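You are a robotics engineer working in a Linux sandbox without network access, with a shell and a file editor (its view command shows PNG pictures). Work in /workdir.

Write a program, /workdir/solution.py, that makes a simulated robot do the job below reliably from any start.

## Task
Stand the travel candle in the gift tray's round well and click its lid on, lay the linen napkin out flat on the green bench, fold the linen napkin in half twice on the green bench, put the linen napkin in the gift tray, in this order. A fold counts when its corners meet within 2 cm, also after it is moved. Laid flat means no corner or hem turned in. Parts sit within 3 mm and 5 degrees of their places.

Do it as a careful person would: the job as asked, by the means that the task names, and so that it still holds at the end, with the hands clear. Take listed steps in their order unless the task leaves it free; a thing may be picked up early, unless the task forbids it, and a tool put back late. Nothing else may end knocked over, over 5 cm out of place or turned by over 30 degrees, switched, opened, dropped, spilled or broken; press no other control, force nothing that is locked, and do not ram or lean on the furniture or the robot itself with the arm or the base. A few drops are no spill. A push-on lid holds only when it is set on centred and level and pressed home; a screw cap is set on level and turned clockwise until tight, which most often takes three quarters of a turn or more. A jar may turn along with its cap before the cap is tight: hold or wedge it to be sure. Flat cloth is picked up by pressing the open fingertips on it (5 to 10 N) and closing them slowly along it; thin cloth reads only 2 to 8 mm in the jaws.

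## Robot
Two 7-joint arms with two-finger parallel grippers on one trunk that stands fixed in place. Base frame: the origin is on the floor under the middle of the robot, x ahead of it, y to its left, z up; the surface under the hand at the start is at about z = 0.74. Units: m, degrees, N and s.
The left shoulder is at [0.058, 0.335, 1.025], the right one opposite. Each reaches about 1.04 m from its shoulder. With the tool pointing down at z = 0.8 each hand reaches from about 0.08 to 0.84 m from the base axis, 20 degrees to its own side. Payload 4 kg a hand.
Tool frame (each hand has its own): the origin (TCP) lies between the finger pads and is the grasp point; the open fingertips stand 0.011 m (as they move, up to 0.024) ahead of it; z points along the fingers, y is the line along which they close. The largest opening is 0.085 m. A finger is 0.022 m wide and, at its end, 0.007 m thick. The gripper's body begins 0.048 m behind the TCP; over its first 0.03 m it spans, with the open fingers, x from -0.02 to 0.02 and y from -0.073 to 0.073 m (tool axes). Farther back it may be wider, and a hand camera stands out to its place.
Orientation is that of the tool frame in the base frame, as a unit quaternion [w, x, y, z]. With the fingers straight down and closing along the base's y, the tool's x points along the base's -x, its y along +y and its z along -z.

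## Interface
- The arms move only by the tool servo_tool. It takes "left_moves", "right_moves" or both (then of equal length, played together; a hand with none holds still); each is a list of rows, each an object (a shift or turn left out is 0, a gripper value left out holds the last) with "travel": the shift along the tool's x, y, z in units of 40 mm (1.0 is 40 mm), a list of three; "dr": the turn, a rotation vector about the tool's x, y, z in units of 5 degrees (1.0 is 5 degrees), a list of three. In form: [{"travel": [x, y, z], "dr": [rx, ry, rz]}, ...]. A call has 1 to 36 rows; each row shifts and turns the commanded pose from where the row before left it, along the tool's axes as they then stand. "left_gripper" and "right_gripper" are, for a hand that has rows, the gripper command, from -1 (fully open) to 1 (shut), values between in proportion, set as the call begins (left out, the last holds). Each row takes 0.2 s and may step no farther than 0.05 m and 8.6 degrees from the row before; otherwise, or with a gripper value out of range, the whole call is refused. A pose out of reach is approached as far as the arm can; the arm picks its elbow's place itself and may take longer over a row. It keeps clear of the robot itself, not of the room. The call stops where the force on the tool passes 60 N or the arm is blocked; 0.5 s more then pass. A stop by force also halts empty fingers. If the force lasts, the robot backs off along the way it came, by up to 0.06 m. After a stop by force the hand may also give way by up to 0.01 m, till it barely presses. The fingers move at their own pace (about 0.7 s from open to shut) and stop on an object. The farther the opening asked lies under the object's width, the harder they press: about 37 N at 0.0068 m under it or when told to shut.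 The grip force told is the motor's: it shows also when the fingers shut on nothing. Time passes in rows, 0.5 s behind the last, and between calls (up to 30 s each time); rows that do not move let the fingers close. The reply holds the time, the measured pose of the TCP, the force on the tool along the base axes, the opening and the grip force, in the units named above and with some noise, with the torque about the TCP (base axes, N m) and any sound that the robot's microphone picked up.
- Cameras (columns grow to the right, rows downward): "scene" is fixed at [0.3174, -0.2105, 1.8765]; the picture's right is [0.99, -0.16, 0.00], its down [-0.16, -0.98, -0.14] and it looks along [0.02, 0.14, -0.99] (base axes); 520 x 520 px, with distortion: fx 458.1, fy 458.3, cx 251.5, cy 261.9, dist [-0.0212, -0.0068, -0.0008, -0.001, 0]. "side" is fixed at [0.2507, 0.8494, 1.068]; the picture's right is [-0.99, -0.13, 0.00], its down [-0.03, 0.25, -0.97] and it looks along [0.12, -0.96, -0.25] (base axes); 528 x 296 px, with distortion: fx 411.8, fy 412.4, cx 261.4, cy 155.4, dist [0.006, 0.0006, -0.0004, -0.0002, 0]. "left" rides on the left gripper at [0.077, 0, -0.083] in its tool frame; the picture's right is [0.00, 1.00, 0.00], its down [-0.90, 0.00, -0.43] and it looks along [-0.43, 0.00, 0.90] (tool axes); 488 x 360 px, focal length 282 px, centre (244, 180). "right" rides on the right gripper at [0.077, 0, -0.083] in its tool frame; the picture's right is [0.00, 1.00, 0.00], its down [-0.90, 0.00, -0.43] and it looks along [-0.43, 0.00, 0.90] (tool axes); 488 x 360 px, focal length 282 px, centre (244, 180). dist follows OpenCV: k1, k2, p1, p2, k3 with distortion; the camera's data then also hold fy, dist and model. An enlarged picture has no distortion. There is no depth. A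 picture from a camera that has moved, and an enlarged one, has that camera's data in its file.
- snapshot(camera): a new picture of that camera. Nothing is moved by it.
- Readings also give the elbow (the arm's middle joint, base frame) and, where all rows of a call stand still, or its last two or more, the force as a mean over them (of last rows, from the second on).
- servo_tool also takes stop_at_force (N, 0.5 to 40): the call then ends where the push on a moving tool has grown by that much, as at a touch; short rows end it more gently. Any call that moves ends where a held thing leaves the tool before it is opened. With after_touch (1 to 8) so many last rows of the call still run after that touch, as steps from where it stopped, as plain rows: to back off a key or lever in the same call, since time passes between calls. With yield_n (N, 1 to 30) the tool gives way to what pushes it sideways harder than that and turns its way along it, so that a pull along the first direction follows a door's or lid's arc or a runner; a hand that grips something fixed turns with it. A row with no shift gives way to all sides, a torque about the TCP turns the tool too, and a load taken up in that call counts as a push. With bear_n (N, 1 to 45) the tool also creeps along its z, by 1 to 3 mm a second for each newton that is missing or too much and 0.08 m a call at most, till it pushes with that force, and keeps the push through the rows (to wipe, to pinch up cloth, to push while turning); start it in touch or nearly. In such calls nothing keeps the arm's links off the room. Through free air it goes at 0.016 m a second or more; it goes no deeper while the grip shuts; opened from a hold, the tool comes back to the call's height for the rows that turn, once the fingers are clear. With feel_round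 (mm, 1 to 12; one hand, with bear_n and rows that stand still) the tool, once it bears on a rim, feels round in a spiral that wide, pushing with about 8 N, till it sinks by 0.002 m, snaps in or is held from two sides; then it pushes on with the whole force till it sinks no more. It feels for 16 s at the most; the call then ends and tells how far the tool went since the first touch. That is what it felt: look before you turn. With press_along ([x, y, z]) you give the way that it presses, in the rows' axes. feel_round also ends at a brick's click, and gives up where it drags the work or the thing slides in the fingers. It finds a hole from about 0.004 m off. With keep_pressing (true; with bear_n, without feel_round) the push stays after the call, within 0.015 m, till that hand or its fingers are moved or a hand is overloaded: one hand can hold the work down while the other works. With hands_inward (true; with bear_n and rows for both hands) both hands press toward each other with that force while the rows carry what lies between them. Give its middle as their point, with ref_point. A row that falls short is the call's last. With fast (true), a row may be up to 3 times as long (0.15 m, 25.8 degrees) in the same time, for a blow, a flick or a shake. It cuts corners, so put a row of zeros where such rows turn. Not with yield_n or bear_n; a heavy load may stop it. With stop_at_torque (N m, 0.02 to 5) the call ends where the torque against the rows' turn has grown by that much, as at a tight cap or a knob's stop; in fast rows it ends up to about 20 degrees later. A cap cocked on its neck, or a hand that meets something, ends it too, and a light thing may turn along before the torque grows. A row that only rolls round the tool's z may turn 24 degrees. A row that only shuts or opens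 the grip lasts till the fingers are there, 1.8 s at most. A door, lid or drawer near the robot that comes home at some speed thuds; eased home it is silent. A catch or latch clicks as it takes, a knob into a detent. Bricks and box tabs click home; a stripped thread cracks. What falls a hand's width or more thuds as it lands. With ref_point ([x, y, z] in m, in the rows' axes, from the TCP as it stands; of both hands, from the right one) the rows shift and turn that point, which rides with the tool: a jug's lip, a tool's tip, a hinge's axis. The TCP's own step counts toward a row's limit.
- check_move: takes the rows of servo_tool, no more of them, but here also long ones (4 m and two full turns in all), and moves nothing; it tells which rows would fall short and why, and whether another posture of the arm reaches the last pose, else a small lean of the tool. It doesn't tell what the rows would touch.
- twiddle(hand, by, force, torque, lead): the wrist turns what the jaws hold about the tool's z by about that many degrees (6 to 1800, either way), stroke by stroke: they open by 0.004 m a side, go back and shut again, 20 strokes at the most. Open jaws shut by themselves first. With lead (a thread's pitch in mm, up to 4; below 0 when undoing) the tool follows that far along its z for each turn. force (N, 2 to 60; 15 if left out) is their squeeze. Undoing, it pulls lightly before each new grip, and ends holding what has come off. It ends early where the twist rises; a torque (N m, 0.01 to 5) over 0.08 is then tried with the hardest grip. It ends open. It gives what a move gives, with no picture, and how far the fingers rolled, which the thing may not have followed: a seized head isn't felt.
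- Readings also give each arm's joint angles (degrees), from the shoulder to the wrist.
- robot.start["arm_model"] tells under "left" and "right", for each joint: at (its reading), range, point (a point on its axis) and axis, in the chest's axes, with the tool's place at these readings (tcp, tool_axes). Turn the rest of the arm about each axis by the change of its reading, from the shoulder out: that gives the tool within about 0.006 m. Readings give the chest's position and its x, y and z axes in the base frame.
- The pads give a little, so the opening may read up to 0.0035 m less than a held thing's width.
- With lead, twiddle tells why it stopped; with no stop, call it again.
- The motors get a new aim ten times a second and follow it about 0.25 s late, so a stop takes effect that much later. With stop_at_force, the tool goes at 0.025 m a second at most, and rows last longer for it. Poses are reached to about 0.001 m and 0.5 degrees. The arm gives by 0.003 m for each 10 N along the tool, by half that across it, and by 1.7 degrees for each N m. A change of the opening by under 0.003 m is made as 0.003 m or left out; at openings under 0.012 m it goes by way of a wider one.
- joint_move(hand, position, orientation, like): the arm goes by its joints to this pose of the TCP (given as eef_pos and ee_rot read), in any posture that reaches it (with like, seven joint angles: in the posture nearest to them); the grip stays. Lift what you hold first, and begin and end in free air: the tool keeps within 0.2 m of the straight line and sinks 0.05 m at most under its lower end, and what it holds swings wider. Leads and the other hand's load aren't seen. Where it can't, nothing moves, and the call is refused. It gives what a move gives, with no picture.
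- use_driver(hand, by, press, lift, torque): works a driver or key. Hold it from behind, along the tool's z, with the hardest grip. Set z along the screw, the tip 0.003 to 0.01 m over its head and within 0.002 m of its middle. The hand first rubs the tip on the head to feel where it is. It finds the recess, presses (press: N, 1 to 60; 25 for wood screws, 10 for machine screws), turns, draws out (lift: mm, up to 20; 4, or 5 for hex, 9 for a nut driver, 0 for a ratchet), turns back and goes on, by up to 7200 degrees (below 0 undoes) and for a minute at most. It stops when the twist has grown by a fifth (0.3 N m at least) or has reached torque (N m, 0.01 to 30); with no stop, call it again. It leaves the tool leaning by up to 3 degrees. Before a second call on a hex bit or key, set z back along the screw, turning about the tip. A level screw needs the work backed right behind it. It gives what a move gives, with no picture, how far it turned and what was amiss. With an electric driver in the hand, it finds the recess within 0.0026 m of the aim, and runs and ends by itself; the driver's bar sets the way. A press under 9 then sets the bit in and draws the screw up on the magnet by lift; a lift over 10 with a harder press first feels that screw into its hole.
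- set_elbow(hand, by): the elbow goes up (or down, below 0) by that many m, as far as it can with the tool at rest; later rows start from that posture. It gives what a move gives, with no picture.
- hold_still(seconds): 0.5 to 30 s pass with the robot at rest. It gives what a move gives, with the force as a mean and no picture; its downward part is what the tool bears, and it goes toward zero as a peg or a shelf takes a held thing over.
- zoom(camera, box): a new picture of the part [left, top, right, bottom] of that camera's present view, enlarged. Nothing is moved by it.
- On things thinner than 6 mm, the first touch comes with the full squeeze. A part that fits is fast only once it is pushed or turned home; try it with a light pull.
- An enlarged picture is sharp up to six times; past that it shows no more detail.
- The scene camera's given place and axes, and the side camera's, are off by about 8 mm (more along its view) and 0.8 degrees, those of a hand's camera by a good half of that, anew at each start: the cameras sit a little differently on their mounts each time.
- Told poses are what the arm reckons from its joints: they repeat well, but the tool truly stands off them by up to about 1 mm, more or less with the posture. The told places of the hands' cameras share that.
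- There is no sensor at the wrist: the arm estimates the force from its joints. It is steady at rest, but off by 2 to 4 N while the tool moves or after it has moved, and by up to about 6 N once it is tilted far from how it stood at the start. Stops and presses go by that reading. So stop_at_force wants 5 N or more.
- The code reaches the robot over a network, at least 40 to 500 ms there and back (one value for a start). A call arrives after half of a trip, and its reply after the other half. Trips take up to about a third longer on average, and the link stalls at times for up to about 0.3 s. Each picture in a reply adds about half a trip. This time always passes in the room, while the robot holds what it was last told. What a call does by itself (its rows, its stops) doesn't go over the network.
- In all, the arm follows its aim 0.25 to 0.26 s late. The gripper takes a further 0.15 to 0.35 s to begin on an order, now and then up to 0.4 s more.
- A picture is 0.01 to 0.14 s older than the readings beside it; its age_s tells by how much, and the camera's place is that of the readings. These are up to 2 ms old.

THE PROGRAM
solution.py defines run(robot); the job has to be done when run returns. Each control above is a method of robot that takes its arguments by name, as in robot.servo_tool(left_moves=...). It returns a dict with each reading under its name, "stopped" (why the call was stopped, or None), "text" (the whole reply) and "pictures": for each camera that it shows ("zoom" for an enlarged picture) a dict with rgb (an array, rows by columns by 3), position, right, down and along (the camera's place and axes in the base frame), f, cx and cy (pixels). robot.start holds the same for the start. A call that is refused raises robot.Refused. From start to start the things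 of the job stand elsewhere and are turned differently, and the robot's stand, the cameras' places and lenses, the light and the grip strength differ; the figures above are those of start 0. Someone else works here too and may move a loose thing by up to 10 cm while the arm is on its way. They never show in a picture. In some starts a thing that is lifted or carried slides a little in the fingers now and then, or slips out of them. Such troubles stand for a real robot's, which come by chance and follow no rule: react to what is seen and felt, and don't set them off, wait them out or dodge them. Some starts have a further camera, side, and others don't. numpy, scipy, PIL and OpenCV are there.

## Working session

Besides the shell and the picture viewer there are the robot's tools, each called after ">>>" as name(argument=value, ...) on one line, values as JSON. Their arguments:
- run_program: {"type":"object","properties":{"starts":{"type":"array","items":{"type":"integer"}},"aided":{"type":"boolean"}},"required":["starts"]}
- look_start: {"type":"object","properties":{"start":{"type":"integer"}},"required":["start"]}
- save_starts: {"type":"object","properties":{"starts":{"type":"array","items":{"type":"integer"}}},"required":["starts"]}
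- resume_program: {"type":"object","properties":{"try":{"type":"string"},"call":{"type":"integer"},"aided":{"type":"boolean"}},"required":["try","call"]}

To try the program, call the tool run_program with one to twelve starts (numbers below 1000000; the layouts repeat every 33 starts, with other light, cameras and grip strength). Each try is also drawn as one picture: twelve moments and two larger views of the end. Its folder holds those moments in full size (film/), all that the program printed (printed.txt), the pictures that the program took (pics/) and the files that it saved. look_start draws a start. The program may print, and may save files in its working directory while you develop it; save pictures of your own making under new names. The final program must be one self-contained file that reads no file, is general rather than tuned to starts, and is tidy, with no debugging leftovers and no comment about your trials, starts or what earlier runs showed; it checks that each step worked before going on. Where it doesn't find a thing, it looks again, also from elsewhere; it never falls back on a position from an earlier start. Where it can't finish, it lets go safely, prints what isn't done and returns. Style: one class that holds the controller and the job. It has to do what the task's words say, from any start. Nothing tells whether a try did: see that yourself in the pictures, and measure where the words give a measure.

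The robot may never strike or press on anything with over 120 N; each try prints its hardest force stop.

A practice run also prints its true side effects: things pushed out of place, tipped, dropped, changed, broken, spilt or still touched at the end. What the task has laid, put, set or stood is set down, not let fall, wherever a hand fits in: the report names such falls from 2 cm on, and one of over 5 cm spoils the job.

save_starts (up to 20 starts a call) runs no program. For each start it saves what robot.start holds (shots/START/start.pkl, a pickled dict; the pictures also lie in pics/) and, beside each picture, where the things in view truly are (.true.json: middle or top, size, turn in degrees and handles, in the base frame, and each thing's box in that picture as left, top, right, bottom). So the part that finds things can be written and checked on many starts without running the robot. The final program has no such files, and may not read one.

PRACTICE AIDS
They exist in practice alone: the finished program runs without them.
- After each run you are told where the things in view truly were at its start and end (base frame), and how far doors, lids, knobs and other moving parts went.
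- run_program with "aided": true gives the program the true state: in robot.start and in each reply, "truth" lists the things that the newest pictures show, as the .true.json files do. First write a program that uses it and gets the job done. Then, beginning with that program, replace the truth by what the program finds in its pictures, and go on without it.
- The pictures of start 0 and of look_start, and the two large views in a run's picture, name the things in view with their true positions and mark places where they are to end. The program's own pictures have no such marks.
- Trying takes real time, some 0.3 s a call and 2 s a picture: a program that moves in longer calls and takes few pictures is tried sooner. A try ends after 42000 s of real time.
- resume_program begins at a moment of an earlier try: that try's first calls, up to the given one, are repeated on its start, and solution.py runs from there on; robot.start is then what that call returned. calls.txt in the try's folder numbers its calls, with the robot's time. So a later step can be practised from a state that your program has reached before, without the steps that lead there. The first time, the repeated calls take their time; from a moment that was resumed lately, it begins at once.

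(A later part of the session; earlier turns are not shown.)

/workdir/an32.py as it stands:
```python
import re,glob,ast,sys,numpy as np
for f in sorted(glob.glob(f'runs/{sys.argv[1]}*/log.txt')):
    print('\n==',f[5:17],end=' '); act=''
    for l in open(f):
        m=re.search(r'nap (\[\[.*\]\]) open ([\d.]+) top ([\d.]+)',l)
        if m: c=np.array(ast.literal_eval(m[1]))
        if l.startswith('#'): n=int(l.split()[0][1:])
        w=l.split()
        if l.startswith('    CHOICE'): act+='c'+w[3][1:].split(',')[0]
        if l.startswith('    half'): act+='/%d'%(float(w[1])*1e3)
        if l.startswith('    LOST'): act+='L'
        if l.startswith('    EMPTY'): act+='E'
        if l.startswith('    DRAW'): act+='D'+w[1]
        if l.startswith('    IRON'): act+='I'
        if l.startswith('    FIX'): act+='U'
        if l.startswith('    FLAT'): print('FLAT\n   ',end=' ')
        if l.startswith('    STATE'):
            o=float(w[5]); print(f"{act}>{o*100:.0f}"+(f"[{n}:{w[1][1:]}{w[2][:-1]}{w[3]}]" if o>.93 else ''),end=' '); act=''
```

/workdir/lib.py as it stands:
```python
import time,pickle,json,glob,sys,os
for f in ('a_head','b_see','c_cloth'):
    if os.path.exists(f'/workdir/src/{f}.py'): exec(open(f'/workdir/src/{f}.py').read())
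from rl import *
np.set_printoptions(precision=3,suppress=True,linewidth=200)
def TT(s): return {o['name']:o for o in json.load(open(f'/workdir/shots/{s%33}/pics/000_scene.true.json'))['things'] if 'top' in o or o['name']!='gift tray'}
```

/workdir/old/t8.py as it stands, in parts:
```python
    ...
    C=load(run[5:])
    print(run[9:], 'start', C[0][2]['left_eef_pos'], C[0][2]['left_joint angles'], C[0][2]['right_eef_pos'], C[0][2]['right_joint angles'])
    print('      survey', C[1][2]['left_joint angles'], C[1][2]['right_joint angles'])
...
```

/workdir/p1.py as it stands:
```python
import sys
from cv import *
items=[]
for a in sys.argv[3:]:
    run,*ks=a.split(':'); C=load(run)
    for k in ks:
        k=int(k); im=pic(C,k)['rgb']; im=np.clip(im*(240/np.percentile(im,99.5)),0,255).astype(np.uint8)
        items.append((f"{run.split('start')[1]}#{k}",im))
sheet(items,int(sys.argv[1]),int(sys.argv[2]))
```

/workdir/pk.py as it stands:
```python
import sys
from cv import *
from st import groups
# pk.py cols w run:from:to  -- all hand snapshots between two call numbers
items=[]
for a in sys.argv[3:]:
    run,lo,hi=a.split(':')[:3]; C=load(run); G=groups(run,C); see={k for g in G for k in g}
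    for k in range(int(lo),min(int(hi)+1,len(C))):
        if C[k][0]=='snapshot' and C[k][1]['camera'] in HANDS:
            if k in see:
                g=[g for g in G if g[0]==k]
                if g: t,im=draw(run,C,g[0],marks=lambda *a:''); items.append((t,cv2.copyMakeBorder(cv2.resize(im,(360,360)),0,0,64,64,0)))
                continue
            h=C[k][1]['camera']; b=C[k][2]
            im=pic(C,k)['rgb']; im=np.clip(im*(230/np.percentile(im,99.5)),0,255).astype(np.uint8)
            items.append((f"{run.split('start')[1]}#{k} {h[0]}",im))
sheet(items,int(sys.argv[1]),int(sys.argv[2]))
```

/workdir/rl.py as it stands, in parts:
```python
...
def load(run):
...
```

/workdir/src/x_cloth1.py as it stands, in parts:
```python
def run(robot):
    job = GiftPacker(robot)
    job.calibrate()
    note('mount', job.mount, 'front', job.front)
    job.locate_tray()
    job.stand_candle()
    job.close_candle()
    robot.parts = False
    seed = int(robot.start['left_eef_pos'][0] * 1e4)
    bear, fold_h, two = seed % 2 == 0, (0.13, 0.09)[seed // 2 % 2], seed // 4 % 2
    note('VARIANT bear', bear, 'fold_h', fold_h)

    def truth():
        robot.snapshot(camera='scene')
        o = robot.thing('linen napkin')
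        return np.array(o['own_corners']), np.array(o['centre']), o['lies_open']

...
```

```bash
cd /workdir && python - <<'E'
from cv import *
C=load('027_start871')
for k in range(528,541):
    r=C[k][2]
    if 'right_elbow' in r: print(k,r['time_s'],r['right_elbow'],r['right_joint angles'],r['right_wrist_force'],r['left_eef_pos'],r['text'][-120:].replace('\n',' / '))
for o in C[534][2]['truth']: print(o)
E
python p1.py 2 600 027_start871:531:534:541:518; ls runs/027_start871 runs/027_start871/film
```

```text
528 1257.9 [0.3479, -0.2111, 1.3071] [23.6, 48.1, -18.1, 93.0, 16.4, 44.1, 39.4] [1.3, 1.4, 5.8] [0.3599, 0.4201, 1.0] 0, -170.0] / chest position: [-0.0001, 0.0, 1.0248] / chest axes: [[1.0, 0.0, 0.0001], [0.0, 1.0, 0.0], [-0.0001, 0.0, 1.0]]
529 1259.6 [0.348, -0.2111, 1.308] [23.5, 48.0, -18.1, 93.0, 16.4, 44.2, 39.4] [0.0, 1.8, -2.4] [0.36, 0.4201, 1.0] z of: [280.0, -170.0] / chest position: [0.0, 0.0, 1.0248] / chest axes: [[1.0, 0.0, 0.0], [0.0, 1.0, 0.0], [0.0, 0.0, 1.0]]
530 1261.1 [0.3479, -0.211, 1.3069] [23.5, 48.1, -18.1, 93.0, 16.4, 44.2, 39.5] [0.2, 0.9, -0.3] [0.36, 0.4201, 1.0] z of: [280.0, -170.0] / chest position: [0.0, 0.0, 1.0248] / chest axes: [[1.0, 0.0, 0.0], [0.0, 1.0, 0.0], [0.0, 0.0, 1.0]]
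532 1266.4 [0.2939, -0.3192, 1.3739] [4.1, 33.7, 3.7, 109.3, -3.4, 37.4, 2.1] [0.4, 1.5, -0.8] [0.36, 0.4201, 1.0] z of: [230.0, -240.0] / chest position: [0.0, 0.0, 1.0248] / chest axes: [[1.0, 0.0, 0.0], [0.0, 1.0, 0.0], [0.0, 0.0, 1.0]]
533 1269.7 [0.315, -0.43, 1.3449] [-20.3, 40.5, 2.0, 104.5, -2.2, 34.9, 23.4] [0.1, 4.2, -1.3] [0.36, 0.4201, 1.0] z of: [250.0, -210.0] / chest position: [0.0, 0.0, 1.0248] / chest axes: [[1.0, 0.0, 0.0], [0.0, 1.0, 0.0], [0.0, 0.0, 1.0]]
535 1271.8 [0.3177, -0.432, 1.341] [-20.4, 41.2, 1.9, 104.6, -2.2, 34.3, 23.5] [0.2, 0.9, 6.1] [0.3599, 0.4202, 1.0]  / chest position: [-0.0001, 0.0001, 1.0248] / chest axes: [[1.0, 0.0, 0.0001], [0.0, 1.0, -0.0001], [-0.0001, 0.0001, 1.0]]
536 1273.4 [0.3171, -0.4351, 1.3409] [-21.0, 41.2, 1.8, 104.3, -2.2, 34.4, 24.1] [-0.5, 0.8, 1.5] [0.3599, 0.4201, 1.0]  / chest position: [-0.0001, 0.0001, 1.0248] / chest axes: [[1.0, 0.0, 0.0001], [0.0, 1.0, -0.0001], [-0.0001, 0.0001, 1.0]]
537 1274.5 [0.317, -0.4387, 1.3401] [-21.9, 41.5, 1.6, 103.9, -2.3, 34.6, 24.7] [-1.4, 2.8, 4.8] [0.3599, 0.4201, 1.0]  / chest position: [-0.0001, 0.0001, 1.0248] / chest axes: [[1.0, 0.0, 0.0001], [0.0, 1.0, -0.0001], [-0.0001, 0.0001, 1.0]]
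538 1275.8 [0.252, -0.412, 1.3902] [-21.6, 29.7, 1.9, 98.3, -1.5, 51.8, 24.1] [-1.7, 0.9, -2.3] [0.36, 0.42, 1.0] z of: [250.0, -210.0] / chest position: [0.0, 0.0, 1.0248] / chest axes: [[1.0, 0.0, 0.0], [0.0, 1.0, 0.0], [0.0, 0.0, 1.0]]
539 1278.2 [0.1151, -0.3949, 1.4371] [-45.4, 12.2, -33.0, 104.8, 5.0, 55.1, 11.0] [-0.8, 2.1, -1.8] [0.3599, 0.4201, 1.0] 151, -0.3949, 1.4371] / chest position: [0.0, 0.0, 1.0248] / chest axes: [[1.0, 0.0, 0.0], [0.0, 1.0, 0.0], [0.0, 0.0, 1.0]]
540 1279.7 [0.118, -0.3961, 1.4361] [-44.8, 12.5, -32.8, 104.6, 5.7, 55.2, 10.3] [0.7, 1.2, -0.5] [0.36, 0.42, 1.0] z of: [190.0, -230.0] / chest position: [0.0, 0.0, 1.0248] / chest axes: [[1.0, 0.0, 0.0], [0.0, 1.0, 0.0], [0.0, 0.0, 1.0]]
{'name': 'travel candle', 'centre': [0.314, -0.434, 0.792], 'size': [0.049, 0.049, 0.04], 'yaw': -121.0, 'tilt': 46, 'foot_top_z': [0.754, 0.83]}
{'name': 'travel candle lid', 'centre': [0.303, -0.432, 0.803], 'size': [0.054, 0.054, 0.012], 'yaw': -116.0, 'tilt': 45, 'foot_top_z': [0.774, 0.833]}
{'name': 'linen napkin', 'centre': [0.474, -0.425, 0.753], 'corners': [[0.395, -0.346, 0.754], [0.396, -0.506, 0.762], [0.557, -0.5, 0.752], [0.563, -0.346, 0.753]], 'top_z': 0.769, 'own_corners': [[0.396, -0.345, 0.752], [0.4, -0.345, 0.75], [0.395, -0.346, 0.754], [0.397, -0.345, 0.753]], 'lies_open': 0.24}
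{'name': 'green bench', 'top': [0.594, -0.1, 0.74], 'size': [1.42, 0.68], 'yaw': -90.0}
{'name': 'gift tray', 'top': [0.47, -0.436, 0.749], 'size': [0.21, 0.216], 'yaw': -90.0}
{'name': 'gift tray', 'centre': [0.437, -0.436, 0.756], 'size': [0.222, 0.294, 0.024], 'yaw': -90.0, 'tilt': 1, 'foot_top_z': [0.741, 0.771]}
runs/027_start871:
calls.pkl
calls.txt
film
film.png
log.txt
pics
printed.txt
solution.py

runs/027_start871/film:
00_0s.png
01_47s.png
02_90s.png
03_152s.png
04_222s.png
05_311s.png
06_432s.png
07_596s.png
08_784s.png
09_971s.png
10_1142s.png
11_1281s.png
```

View /workdir/v/m.png

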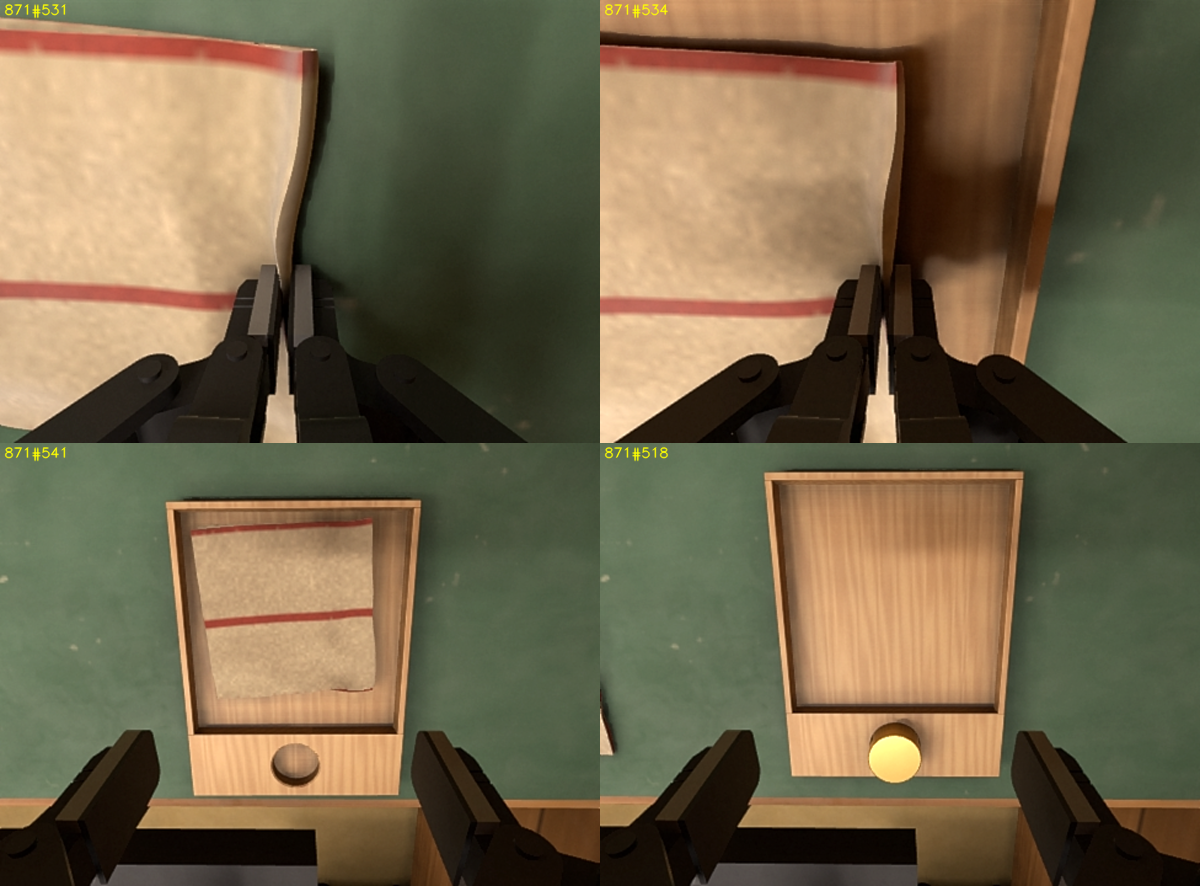

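```bash
cd /workdir && ls -l --time-style=full-iso runs/027_start873/film.png runs/027_start895/log.txt; python p1.py 4 400 027_start862:237 027_start866:289:486 027_start870:213:498 027_start871:490 027_start873:584 027_start889:286:496 027_start893:255 027_start895:237 027_start903:213
```

```text
-rw-r--r-- 1 agent agent 997419 1970-01-01 00:00:00.000000000 +0000 runs/027_start873/film.png
-rw-r--r-- 1 agent agent 116053 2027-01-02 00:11:42.233878920 +0000 runs/027_start895/log.txt
```

View /workdir/v/m.png

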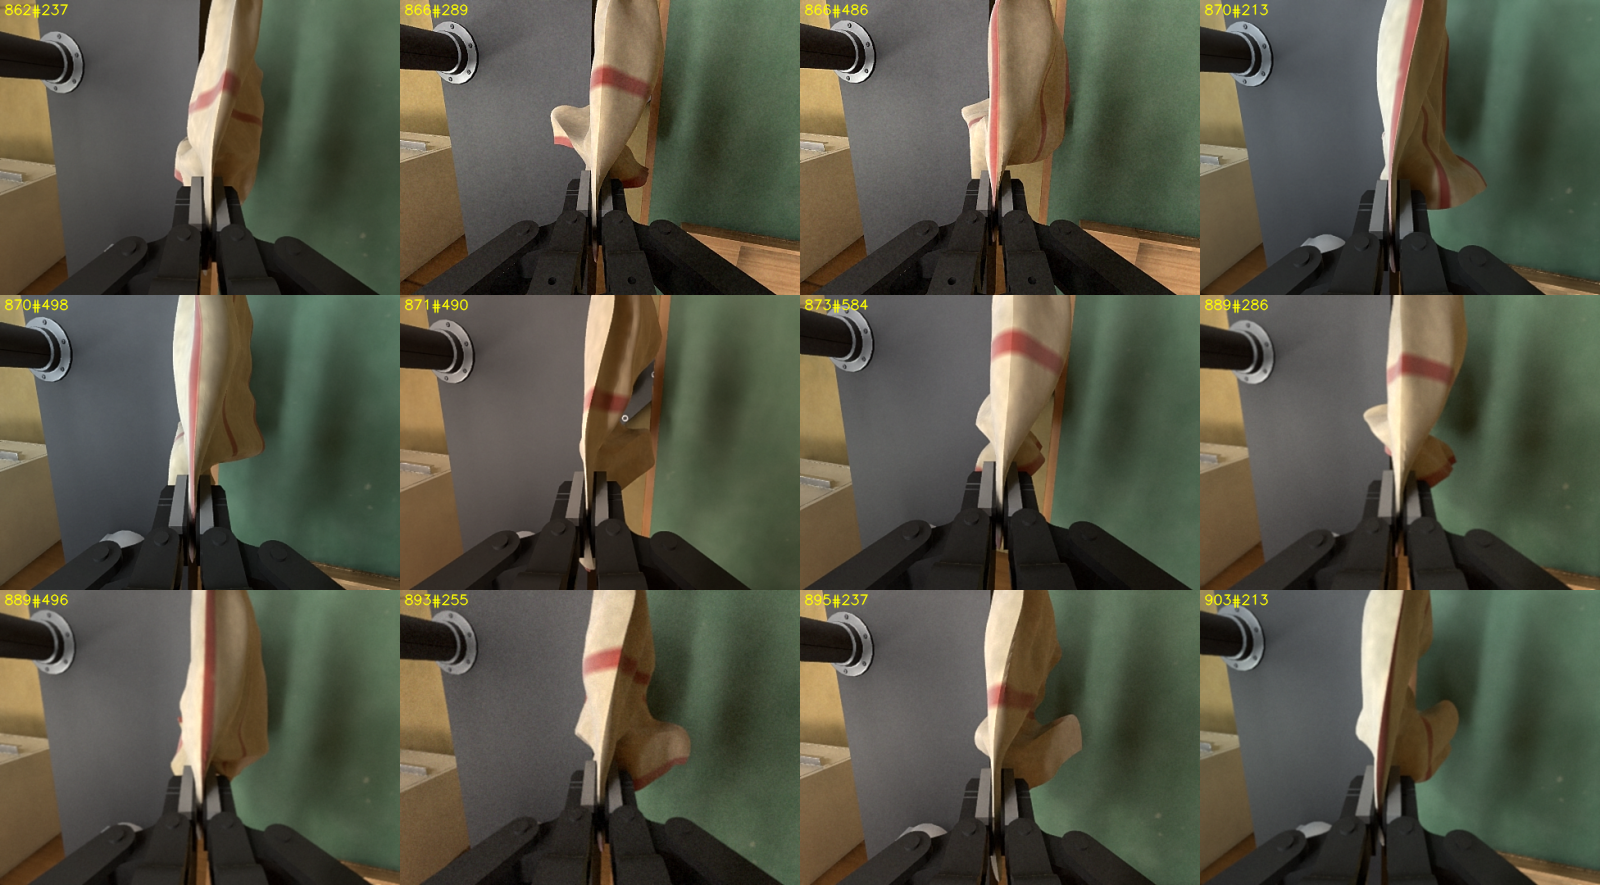

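```bash
cd /workdir && python an31.py 026 | grep -E "hanging|pass" | paste - - | awk '{mx=-999;mn=999;for(i=15;i<=18;i++){if($i>mx)mx=$i;if($i<mn)mn=$i}; printf "%s #%s %s len %s %s %s %s  y %s %s %s %s  x %s %s %s %s spread %d gap %s\n",$1,$2,$21,$5,$6,$7,$8,$10,$11,$12,$13,$15,$16,$17,$18,mx-mn,$23}'
```

```text
825 #337 pass0C len 125 151 121 120  y -3 7 -26 -27  x -13 -19 -16 -6 spread 13 gap 45
825 #343 pass1A len 118 153 116 116  y -28 -18 -39 -40  x -13 -20 -14 -5 spread 15 gap 43
825 #349 pass2D len 123 151 118 116  y -29 -24 -48 -47  x -11 -14 -17 -6 spread 11 gap 43
825 #355 pass3B len 118 154 124 123  y -14 3 -23 -22  x -15 -24 -14 -5 spread 19 gap 42
825 #534 pass0D len 39 129 119 115  y 47 -39 -46 -48  x -24 -19 -13 -8 spread 16 gap 9
825 #540 pass1C len 123 134 127 121  y -13 -16 -21 -28  x -19 -19 -16 -12 spread 7 gap 8
825 #546 pass2B len 118 132 125 123  y -18 -18 -22 -25  x -18 -18 -15 -9 spread 9 gap 9
825 #552 pass3A len 60 128 121 118  y 11 -28 -35 -38  x -21 -16 -13 -8 spread 13 gap 13
826 #276 pass0D len 116 139 132 123  y -26 -22 -28 -34  x -15 -10 3 6 spread 21 gap 22
826 #282 pass1C len 121 139 140 135  y -14 -2 6 3  x -3 -4 13 17 spread 21 gap 22
826 #288 pass2B len 116 138 128 128  y -12 -3 -12 -5  x -15 -9 4 12 spread 27 gap 20
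826 #294 pass3A len 111 134 121 119  y -23 -17 -22 -27  x -21 -5 -8 -5 spread 16 gap 20
827 #210 pass0B len 21 21 21 49  y -4 -4 -10 -11  x -74 -61 -42 -0 spread 74 gap 45
827 #216 pass1D len 33 33 33 83  y -36 -35 -41 -40  x -49 -25 -15 22 spread 71 gap 85
827 #222 pass2A len 29 29 32 32  y 7 -0 -14 -40  x -64 -48 -48 -13 spread 51 gap 65
827 #228 pass3C len 20 19 19 100  y -27 -25 -30 -12  x -25 -14 -10 -2 spread 23 gap 24
827 #449 pass0C len 21 20 21 79  y -7 74 15 39  x -45 -8 -28 -1 spread 44 gap 76
827 #455 pass1A len 31 31 31 31  y -12 29 -0 6  x -85 -15 -50 -12 spread 73 gap 66
827 #461 pass2D len 30 32 24 90  y 6 41 5 -28  x -23 -10 -25 29 spread 54 gap 71
827 #467 pass3B len 19 22 17 103  y 7 54 13 21  x -42 -16 -41 3 spread 45 gap 51
828 #246 pass0A len 106 123 118 94  y -30 -15 -27 -35  x -34 -10 -16 -6 spread 28 gap 18
828 #252 pass1B len 112 124 122 109  y -32 -18 -25 -19  x -25 -11 -4 5 spread 30 gap 24
828 #258 pass2C len 117 122 126 117  y -27 -27 -22 -11  x -22 -8 -6 5 spread 27 gap 27
828 #264 pass3D len 108 116 120 113  y -42 -44 -39 -34  x -39 -27 -18 -4 spread 35 gap 24
828 #421 pass0B len 119 171 163 122  y 5 75 54 13  x -31 -37 29 -5 spread 66 gap 92
828 #427 pass1D len 124 184 180 127  y -13 75 45 18  x -27 -16 26 -17 spread 53 gap 125
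828 #433 pass2A len 119 190 184 118  y -1 94 39 -23  x -30 -23 16 -17 spread 46 gap 175
828 #439 pass3C len 130 162 163 130  y 12 129 58 7  x -10 -54 4 -9 spread 58 gap 177
830 #191 pass0A len 114 123 125 122  y 8 -6 -17 -17  x -40 -35 -4 8 spread 48 gap 15
830 #197 pass1B len 119 128 129 130  y -0 -6 -7 -1  x -22 -15 1 1 spread 23 gap 20
830 #203 pass2C len 123 133 133 133  y -18 -11 -11 -8  x -0 1 1 6 spread 6 gap 14
830 #209 pass3D len 118 128 128 129  y -30 -30 -30 -26  x -16 -16 -12 -9 spread 7 gap 10
830 #480 pass0B len 126 130 136 135  y -20 -19 -14 -4  x -11 -4 -1 17 spread 28 gap 14
830 #486 pass1D len 120 124 132 134  y -40 -41 -37 -28  x -14 -12 -12 5 spread 19 gap 12
830 #492 pass2A len 120 124 136 132  y -39 -41 -33 -29  x -17 -7 -3 11 spread 28 gap 11
830 #498 pass3C len 119 125 129 134  y -23 -23 -21 -3  x -16 -8 -8 7 spread 23 gap 14
832 #293 pass0D len 115 120 153 124  y -36 -33 -15 -17  x -25 -21 4 4 spread 29 gap 34
832 #299 pass1C len 119 123 151 132  y -21 -20 18 5  x -10 3 -2 7 spread 17 gap 42
832 #305 pass2B len 118 121 153 127  y -23 -19 10 -4  x -12 -10 6 6 spread 18 gap 31
832 #311 pass3A len 113 118 149 122  y -27 -21 -18 -15  x -29 -17 -1 -2 spread 28 gap 35
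837 #244 pass0A len 31 31 57 86  y -5 -23 -9 -53  x -84 -12 10 12 spread 96 gap 16
837 #250 pass1B len -7 22 100 110  y 13 -15 17 1  x -79 -7 2 6 spread 85 gap 70
837 #256 pass2C len 20 21 98 109  y 7 -24 -36 -30  x -90 -24 -1 2 spread 92 gap 23
837 #262 pass3D len 32 32 32 95  y -15 -25 -18 -58  x -94 -40 -24 10 spread 104 gap 20
838 #243 pass0A len 30 21 117 111  y 18 -7 -32 -31  x -61 -31 -9 4 spread 65 gap 13
838 #249 pass1B len 24 124 123 118  y 10 -20 -20 -17  x -65 -28 -26 -18 spread 47 gap 15
838 #255 pass2C len 122 129 127 123  y -21 -18 -16 -13  x -24 -23 -19 -12 spread 12 gap 14
838 #261 pass3D len 33 92 120 115  y 9 -30 -38 -40  x -70 -21 -19 -11 spread 59 gap 14
846 #230 pass0C len 119 125 132 128  y -30 -21 -16 -22  x -16 -10 4 6 spread 22 gap 16
846 #236 pass1A len 111 119 122 120  y -38 -28 -24 -30  x 9 16 27 32 spread 23 gap 17
846 #242 pass2D len 112 120 126 126  y -48 -40 -40 -40  x -22 -17 -6 -3 spread 19 gap 16
846 #248 pass3B len 114 124 128 127  y -32 -21 -19 -19  x -10 -5 5 10 spread 20 gap 17
851 #255 pass0D len 112 120 123 113  y -43 -48 -46 -46  x -12 -10 -0 1 spread 13 gap 19
851 #261 pass1C len 117 125 129 121  y -23 -32 -28 -25  x -7 -2 3 2 spread 10 gap 16
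851 #267 pass2B len 116 128 128 121  y -27 -26 -26 -24  x -13 -14 -10 -9 spread 5 gap 15
851 #273 pass3A len 104 122 123 115  y -38 -34 -35 -35  x -36 -38 -27 -25 spread 13 gap 15
853 #259 pass0D len 130 143 141 133  y -22 -26 -26 -31  x -23 -18 -1 0 spread 23 gap 19
853 #265 pass1C len 133 145 143 136  y -12 -7 -7 -12  x -4 -2 10 13 spread 17 gap 19
853 #271 pass2B len 128 143 140 130  y -5 -3 -9 -15  x -22 -18 4 19 spread 41 gap 21
853 #277 pass3A len 124 137 136 122  y 2 -5 -16 -37  x -41 -43 3 30 spread 73 gap 42
```

```bash
cd /workdir && python an32.py 027 | cut -c1-1500; python an31.py 025 | grep -A12 -E "^(969|988) [0-9]+ t" | grep -E " t |STATE|TRAY|hanging" | cut -c1-130
```

```text
== 027_start858 >20 c0/79>37 c0/71>53 c-1/87>61 c1/153>98[191:337,339h9] D0>100[203:336,339h6] FLAT
    >52 >26 U/0>34 c0/153>31 c0/136>46 c-1/163>62 c1/151>90 D0>98[414:338,339h24] I>97[438:336,338h20] c1/149>96[463:337,342h23] 
== 027_start860 >26 c0/98>39 c0/127>28 c0/122>33 c0E>33 c0/121>38 c0/146>34 c0/152>31 c0/109>35 c0/157>36 c0/110>39 c0L/0>45 c0/115>76 c-1/143>81 c1/153>99[421:338,339h22] 
== 027_start862 >27 c0/136>39 c0/104>50 c1/140>94[169:334,338h16] D0>98[181:338,339h13] I>98[197:337,337h12] FLAT
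    >50 >25 U/0>61 c-1/151>92 D2>100[345:337,338h19] I>100[365:337,337h16] c1/160>97[388:338,338h19] D0>99[400:338,339h17] I>99[420:338,338h15] c1/164>98[445:339,339h22] D0>99[457:339,340h17] I>99[472:339,341h15] c1/163>100[496:339,340h24] 
== 027_start866 >19 c0/106>33 c0/101>45 c0/121>70 c1/147>91 c-1/158>93 c1/143>98[226:335,339h25] D0>100[238:339,340h26] I>100[249:339,339h10] FLAT
    >52 >26 U/0>50 c1/169>70 c-1/143>90 c1/167>97[425:339,341h15] D0>99[437:339,339h13] I>99[448:339,339h13] FLAT
    >50 >25 
== 027_start870 >21 c0/116>51 c-1/130>67 c1/153>98[163:337,339h12] D0>98[175:337,338h7] FLAT
    >51 >25 U/0>26 c0/125>42 c0/142>39 c0/162>41 c0/183>39 c0/89>38 c0/139>81 c-1/159>92 D2>99[445:337,337h11] I>100[460:338,339h11] FLAT
    >50 >25 
== 027_start871 >21 c0L/0>36 c0/135>77 c-1/153>83 c1/156>88 c1/153>97[196:338,339h21] D0>100[208:339,340h17] I>99[219:339,340h15] c1/163>99[244:339,339h18] D0>100[256:339,339h16] I>99[271:338,339h13] FLAT
    >51 /55>30 c0L/0>51 c-1/99>66 c1/131>89 c1/150>91 c-1/157>97[439:330,339h13] D2>100[451:339,339h8] FLAT
    >50 >25 
== 027_start873 >22 c0/138>54 c-1/152>92 c1/152>96[153:335,338h37] D0>97[165:337,339h26] D1>98[174:334,340h25] I>100[189:337,337h19] c1/162>99[211:338,339h18] D0>100[223:338,338h20] I>100[234:338,338h19] c1/165>98[257:338,340h18] D0>100[269:338,339h18] I>100[280:337,339h18] c1/160>100[302:336,338h17] D0>98[314:337,339h19] I>99[325:337,338h19] c1/164>100[348:336,342h20] D0>100[360:338,339h21] I>100[371:339,339h20] c1/162>100[393:337,339h18] D0>100[405:338,338h20] I>100[416:338,338h19] c1/162>100[439:338,340h21] D0>100[451:338,340h22] I>100[462:338,340h21] c1E>100[471:338,340h21] D0>100[483:339,340h22] I>100[494:339,340h22] c1/157>96[517:328,340h19] D0>99[529:334,337h12] I>99[544:334,337h13] FLAT
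    >52 >25 
== 027_start889 >26 c0/134>37 c0/97>46 c-1/149>80 c1/111>76 c1/156>93 c1/155>96[223:334,339h11] D0>99[235:336,339h11] I>99[246:336,340h10] FLAT
    >51 >25 U/0>34 c0/152>49 c-1/127>54 c1/146>93 D0>99[441:336,337h17] I>98[456:335,336h10] FLAT
    >50 >25 
== 027_start893 >26 c0/103>54 c1/100>70 c1/162>98[201:332,339h11] D0>100[213:338,339h10] FLAT
    >52 >24 U/0>44 c0/208>42 c0/84>33 c0/156>25 c0/110>29 c0/112>60 c-1/131>70 c1E>70 c1/144>86 
== 027_start895 >27 c0/145>67 c-1/155>99[185:336,336h11] D2>100[197:335,338h7] FLAT
    >50 >25 >25 U/0>38 c0/125>39 c0/203>36 c0/152>63 c-1/149>94[401:330,338h41] D2>97[413:335,337h39] D0>97[425:336,339h39] D3>96[434:335,338h43] I>98[458:335,338h34] c1/165>99[481:336,339h13] D0>99[493:336,341h11] I>99[509:337,340h12] FLAT
    >51 >27 U/0>42 
== 027_start903 >21 c0/125>66 c-1/156>88 c1/159>100[161:337,342h10] D0>100[173:338,341h9] FLAT
    >50 >25 U/0>43 c0/149>28 c0/141>27 c0/137>65 c1/131>86 D0>90 D1>89 D3>88 D2>89 c1/163>100[438:338,342h38] D0>100[450:338,340h34] I>100[461:339,341h24] c1/163>97[484:339,340h38] D0>98[496:339,340h35] I>99[507:339,340h24] 
== 027_start922 >26 c0/160>43 c0L/0>51 c-1E>49 c1/146>45 c0/106>51 c-1/145>83 c1/150>95[238:336,338h32] c-1/158>95[263:328,340h17] D2>97[275:335,339h19] D0>99[287:336,344h20] D3>98[296:336,343h19] I>98[320:336,343h19] c1/160>99[343:336,341h9] D0>100[355:340,341h9] FLAT
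    >51 /57>25 
969 234 t 526 STATE [173, 339] h10 a0.056 0.5 top15 [10, 4]
969 254 hanging  len   94  108  107  102  y  -43  -40  -37  -36  x  -25   -4   -5   21
969 267 STATE    gap  25 x   -5   -8    1   12  y    7    1    3  -10  z 10  0  6  0 [171, 177] h12 a0.028 0.26 top20
969 292 STATE    gap  25 x   -4   -8    1   12  y    6    1    3  -10  z 10  0  7  0 [171, 179] h13 a0.028 0.27 top19
969 434 t 994 STATE [174, 339] h13 a0.054 0.5 top29 [12, 12]
969 456 hanging  len   87  113  102  100  y  -30  -19  -31  -22  x  -58  -49  -30   20
969 467 STATE    gap  70 x   -7  -26   13   21  y    6   33  -20  -19  z 18  5  0  0 [179, 182] h34 a0.029 0.26 top26
969 662 t 1525 STATE [172, 342] h9 a0.056 0.5 top12 [5, 9]
969 684 hanging  len  101  118  121  113  y  -22  -16  -23  -30  x  -39  -44  -39  -20
969 697 STATE    gap  32 x   -6   -2   -2    9  y    3  -10  -12   18  z  2  9  2  0 [169, 173] h12 a0.027 0.25 top19
969 722 STATE    gap  32 x   -5   -2   -2   10  y    3  -10  -11   18  z  2 10  2  1 [169, 171] h9 a0.027 0.25 top19
988 336 t 847 STATE [173, 341] h8 a0.056 0.51 top7 [5, 2]
988 358 hanging  len  111  115  113  115  y  -15  -14  -32  -23  x  -43  -37  -24   -2
988 369 STATE    gap  36 x   -9  -12   11   12  y   -5   11  -17   10  z  0  0  1 -1 [169, 174] h15 a0.027 0.25 top26
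988 394 STATE    gap  36 x   -9  -12   11   10  y   -5   10  -18   11  z  0  0  1  0 [169, 175] h14 a0.027 0.25 top23
988 548 t 1417 STATE [173, 342] h8 a0.057 0.52 top9 [9, 7]
988 568 hanging  len   98  101  114  111  y  -41  -30  -20  -14  x  -32  -30  -12    9
988 581 STATE    gap  14 x   -5   -2   -2    8  y   -5   -2    7    1  z  1  0  0  0 [172, 173] h13 a0.028 0.26 top18
988 606 STATE    gap  13 x   -4   -2   -1    8  y   -4   -3    7    0  z  1  0  0  0 [169, 173] h11 a0.028 0.26 top18
```

```bash
cd /workdir && python pk.py 4 488 027_start873:232:234 027_start873:278:280 027_start873:346:348 027_start873:414:416 027_start862:363:365 027_start862:455:457 027_start903:436:438 027_start903:459:461 027_start866:236:238 027_start871:206:208 027_start895:423:425 027_start922:285:287; cat st.py | head -60
```

```text
from cv import *
# st.py cols width runs... : all napkin looks of the runs
def groups(run,C):
    out=[]
    for word in ('SEE','TAIL'):
        for n in mark(run,word):
            ks=[k for k in range(n,max(n-6,0),-1) if C[k][0]=='snapshot' and C[k][1]['camera'] in HANDS][:2 if word=='SEE' else 1]
            out.append(ks[::-1])
    return sorted(out)
if __name__=='__main__':
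    items=[]
    for a in sys.argv[3:]:
        run,_,sl=a.partition(':'); C=load(run); G=groups(run,C)
        if sl: G=eval('G['+sl.replace('-',':',1).replace('m','-')+']')
        items+=[draw(run,C,g) for g in G]
    sheet(items,int(sys.argv[1]),int(sys.argv[2]))
```

View /workdir/v/m.png

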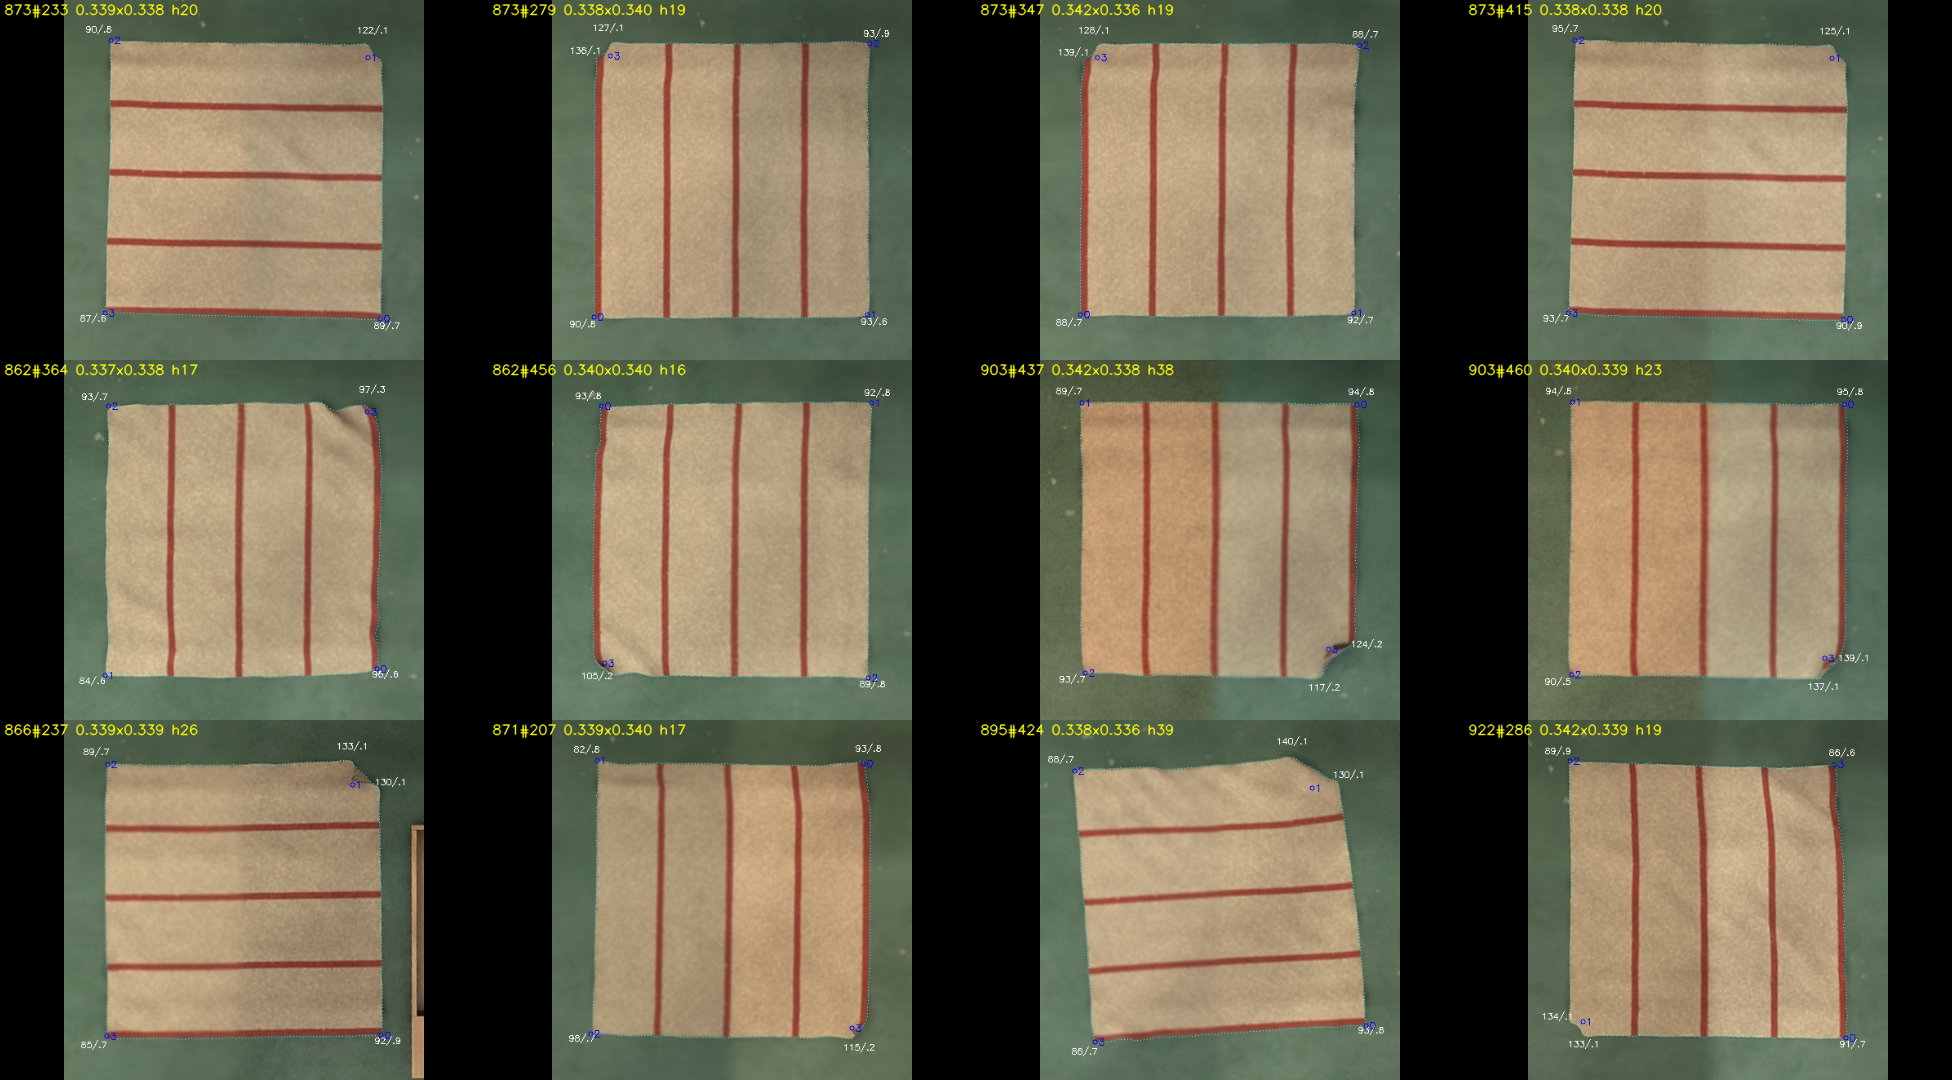

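```bash
cd /workdir && python p1.py 4 400 026_start830:191:203:492:498 026_start853:277:265 026_start828:246:258 026_start846:236:230 026_start832:311:299 026_start826:294:282 026_start851:273:261
```

```text
(no output)
```

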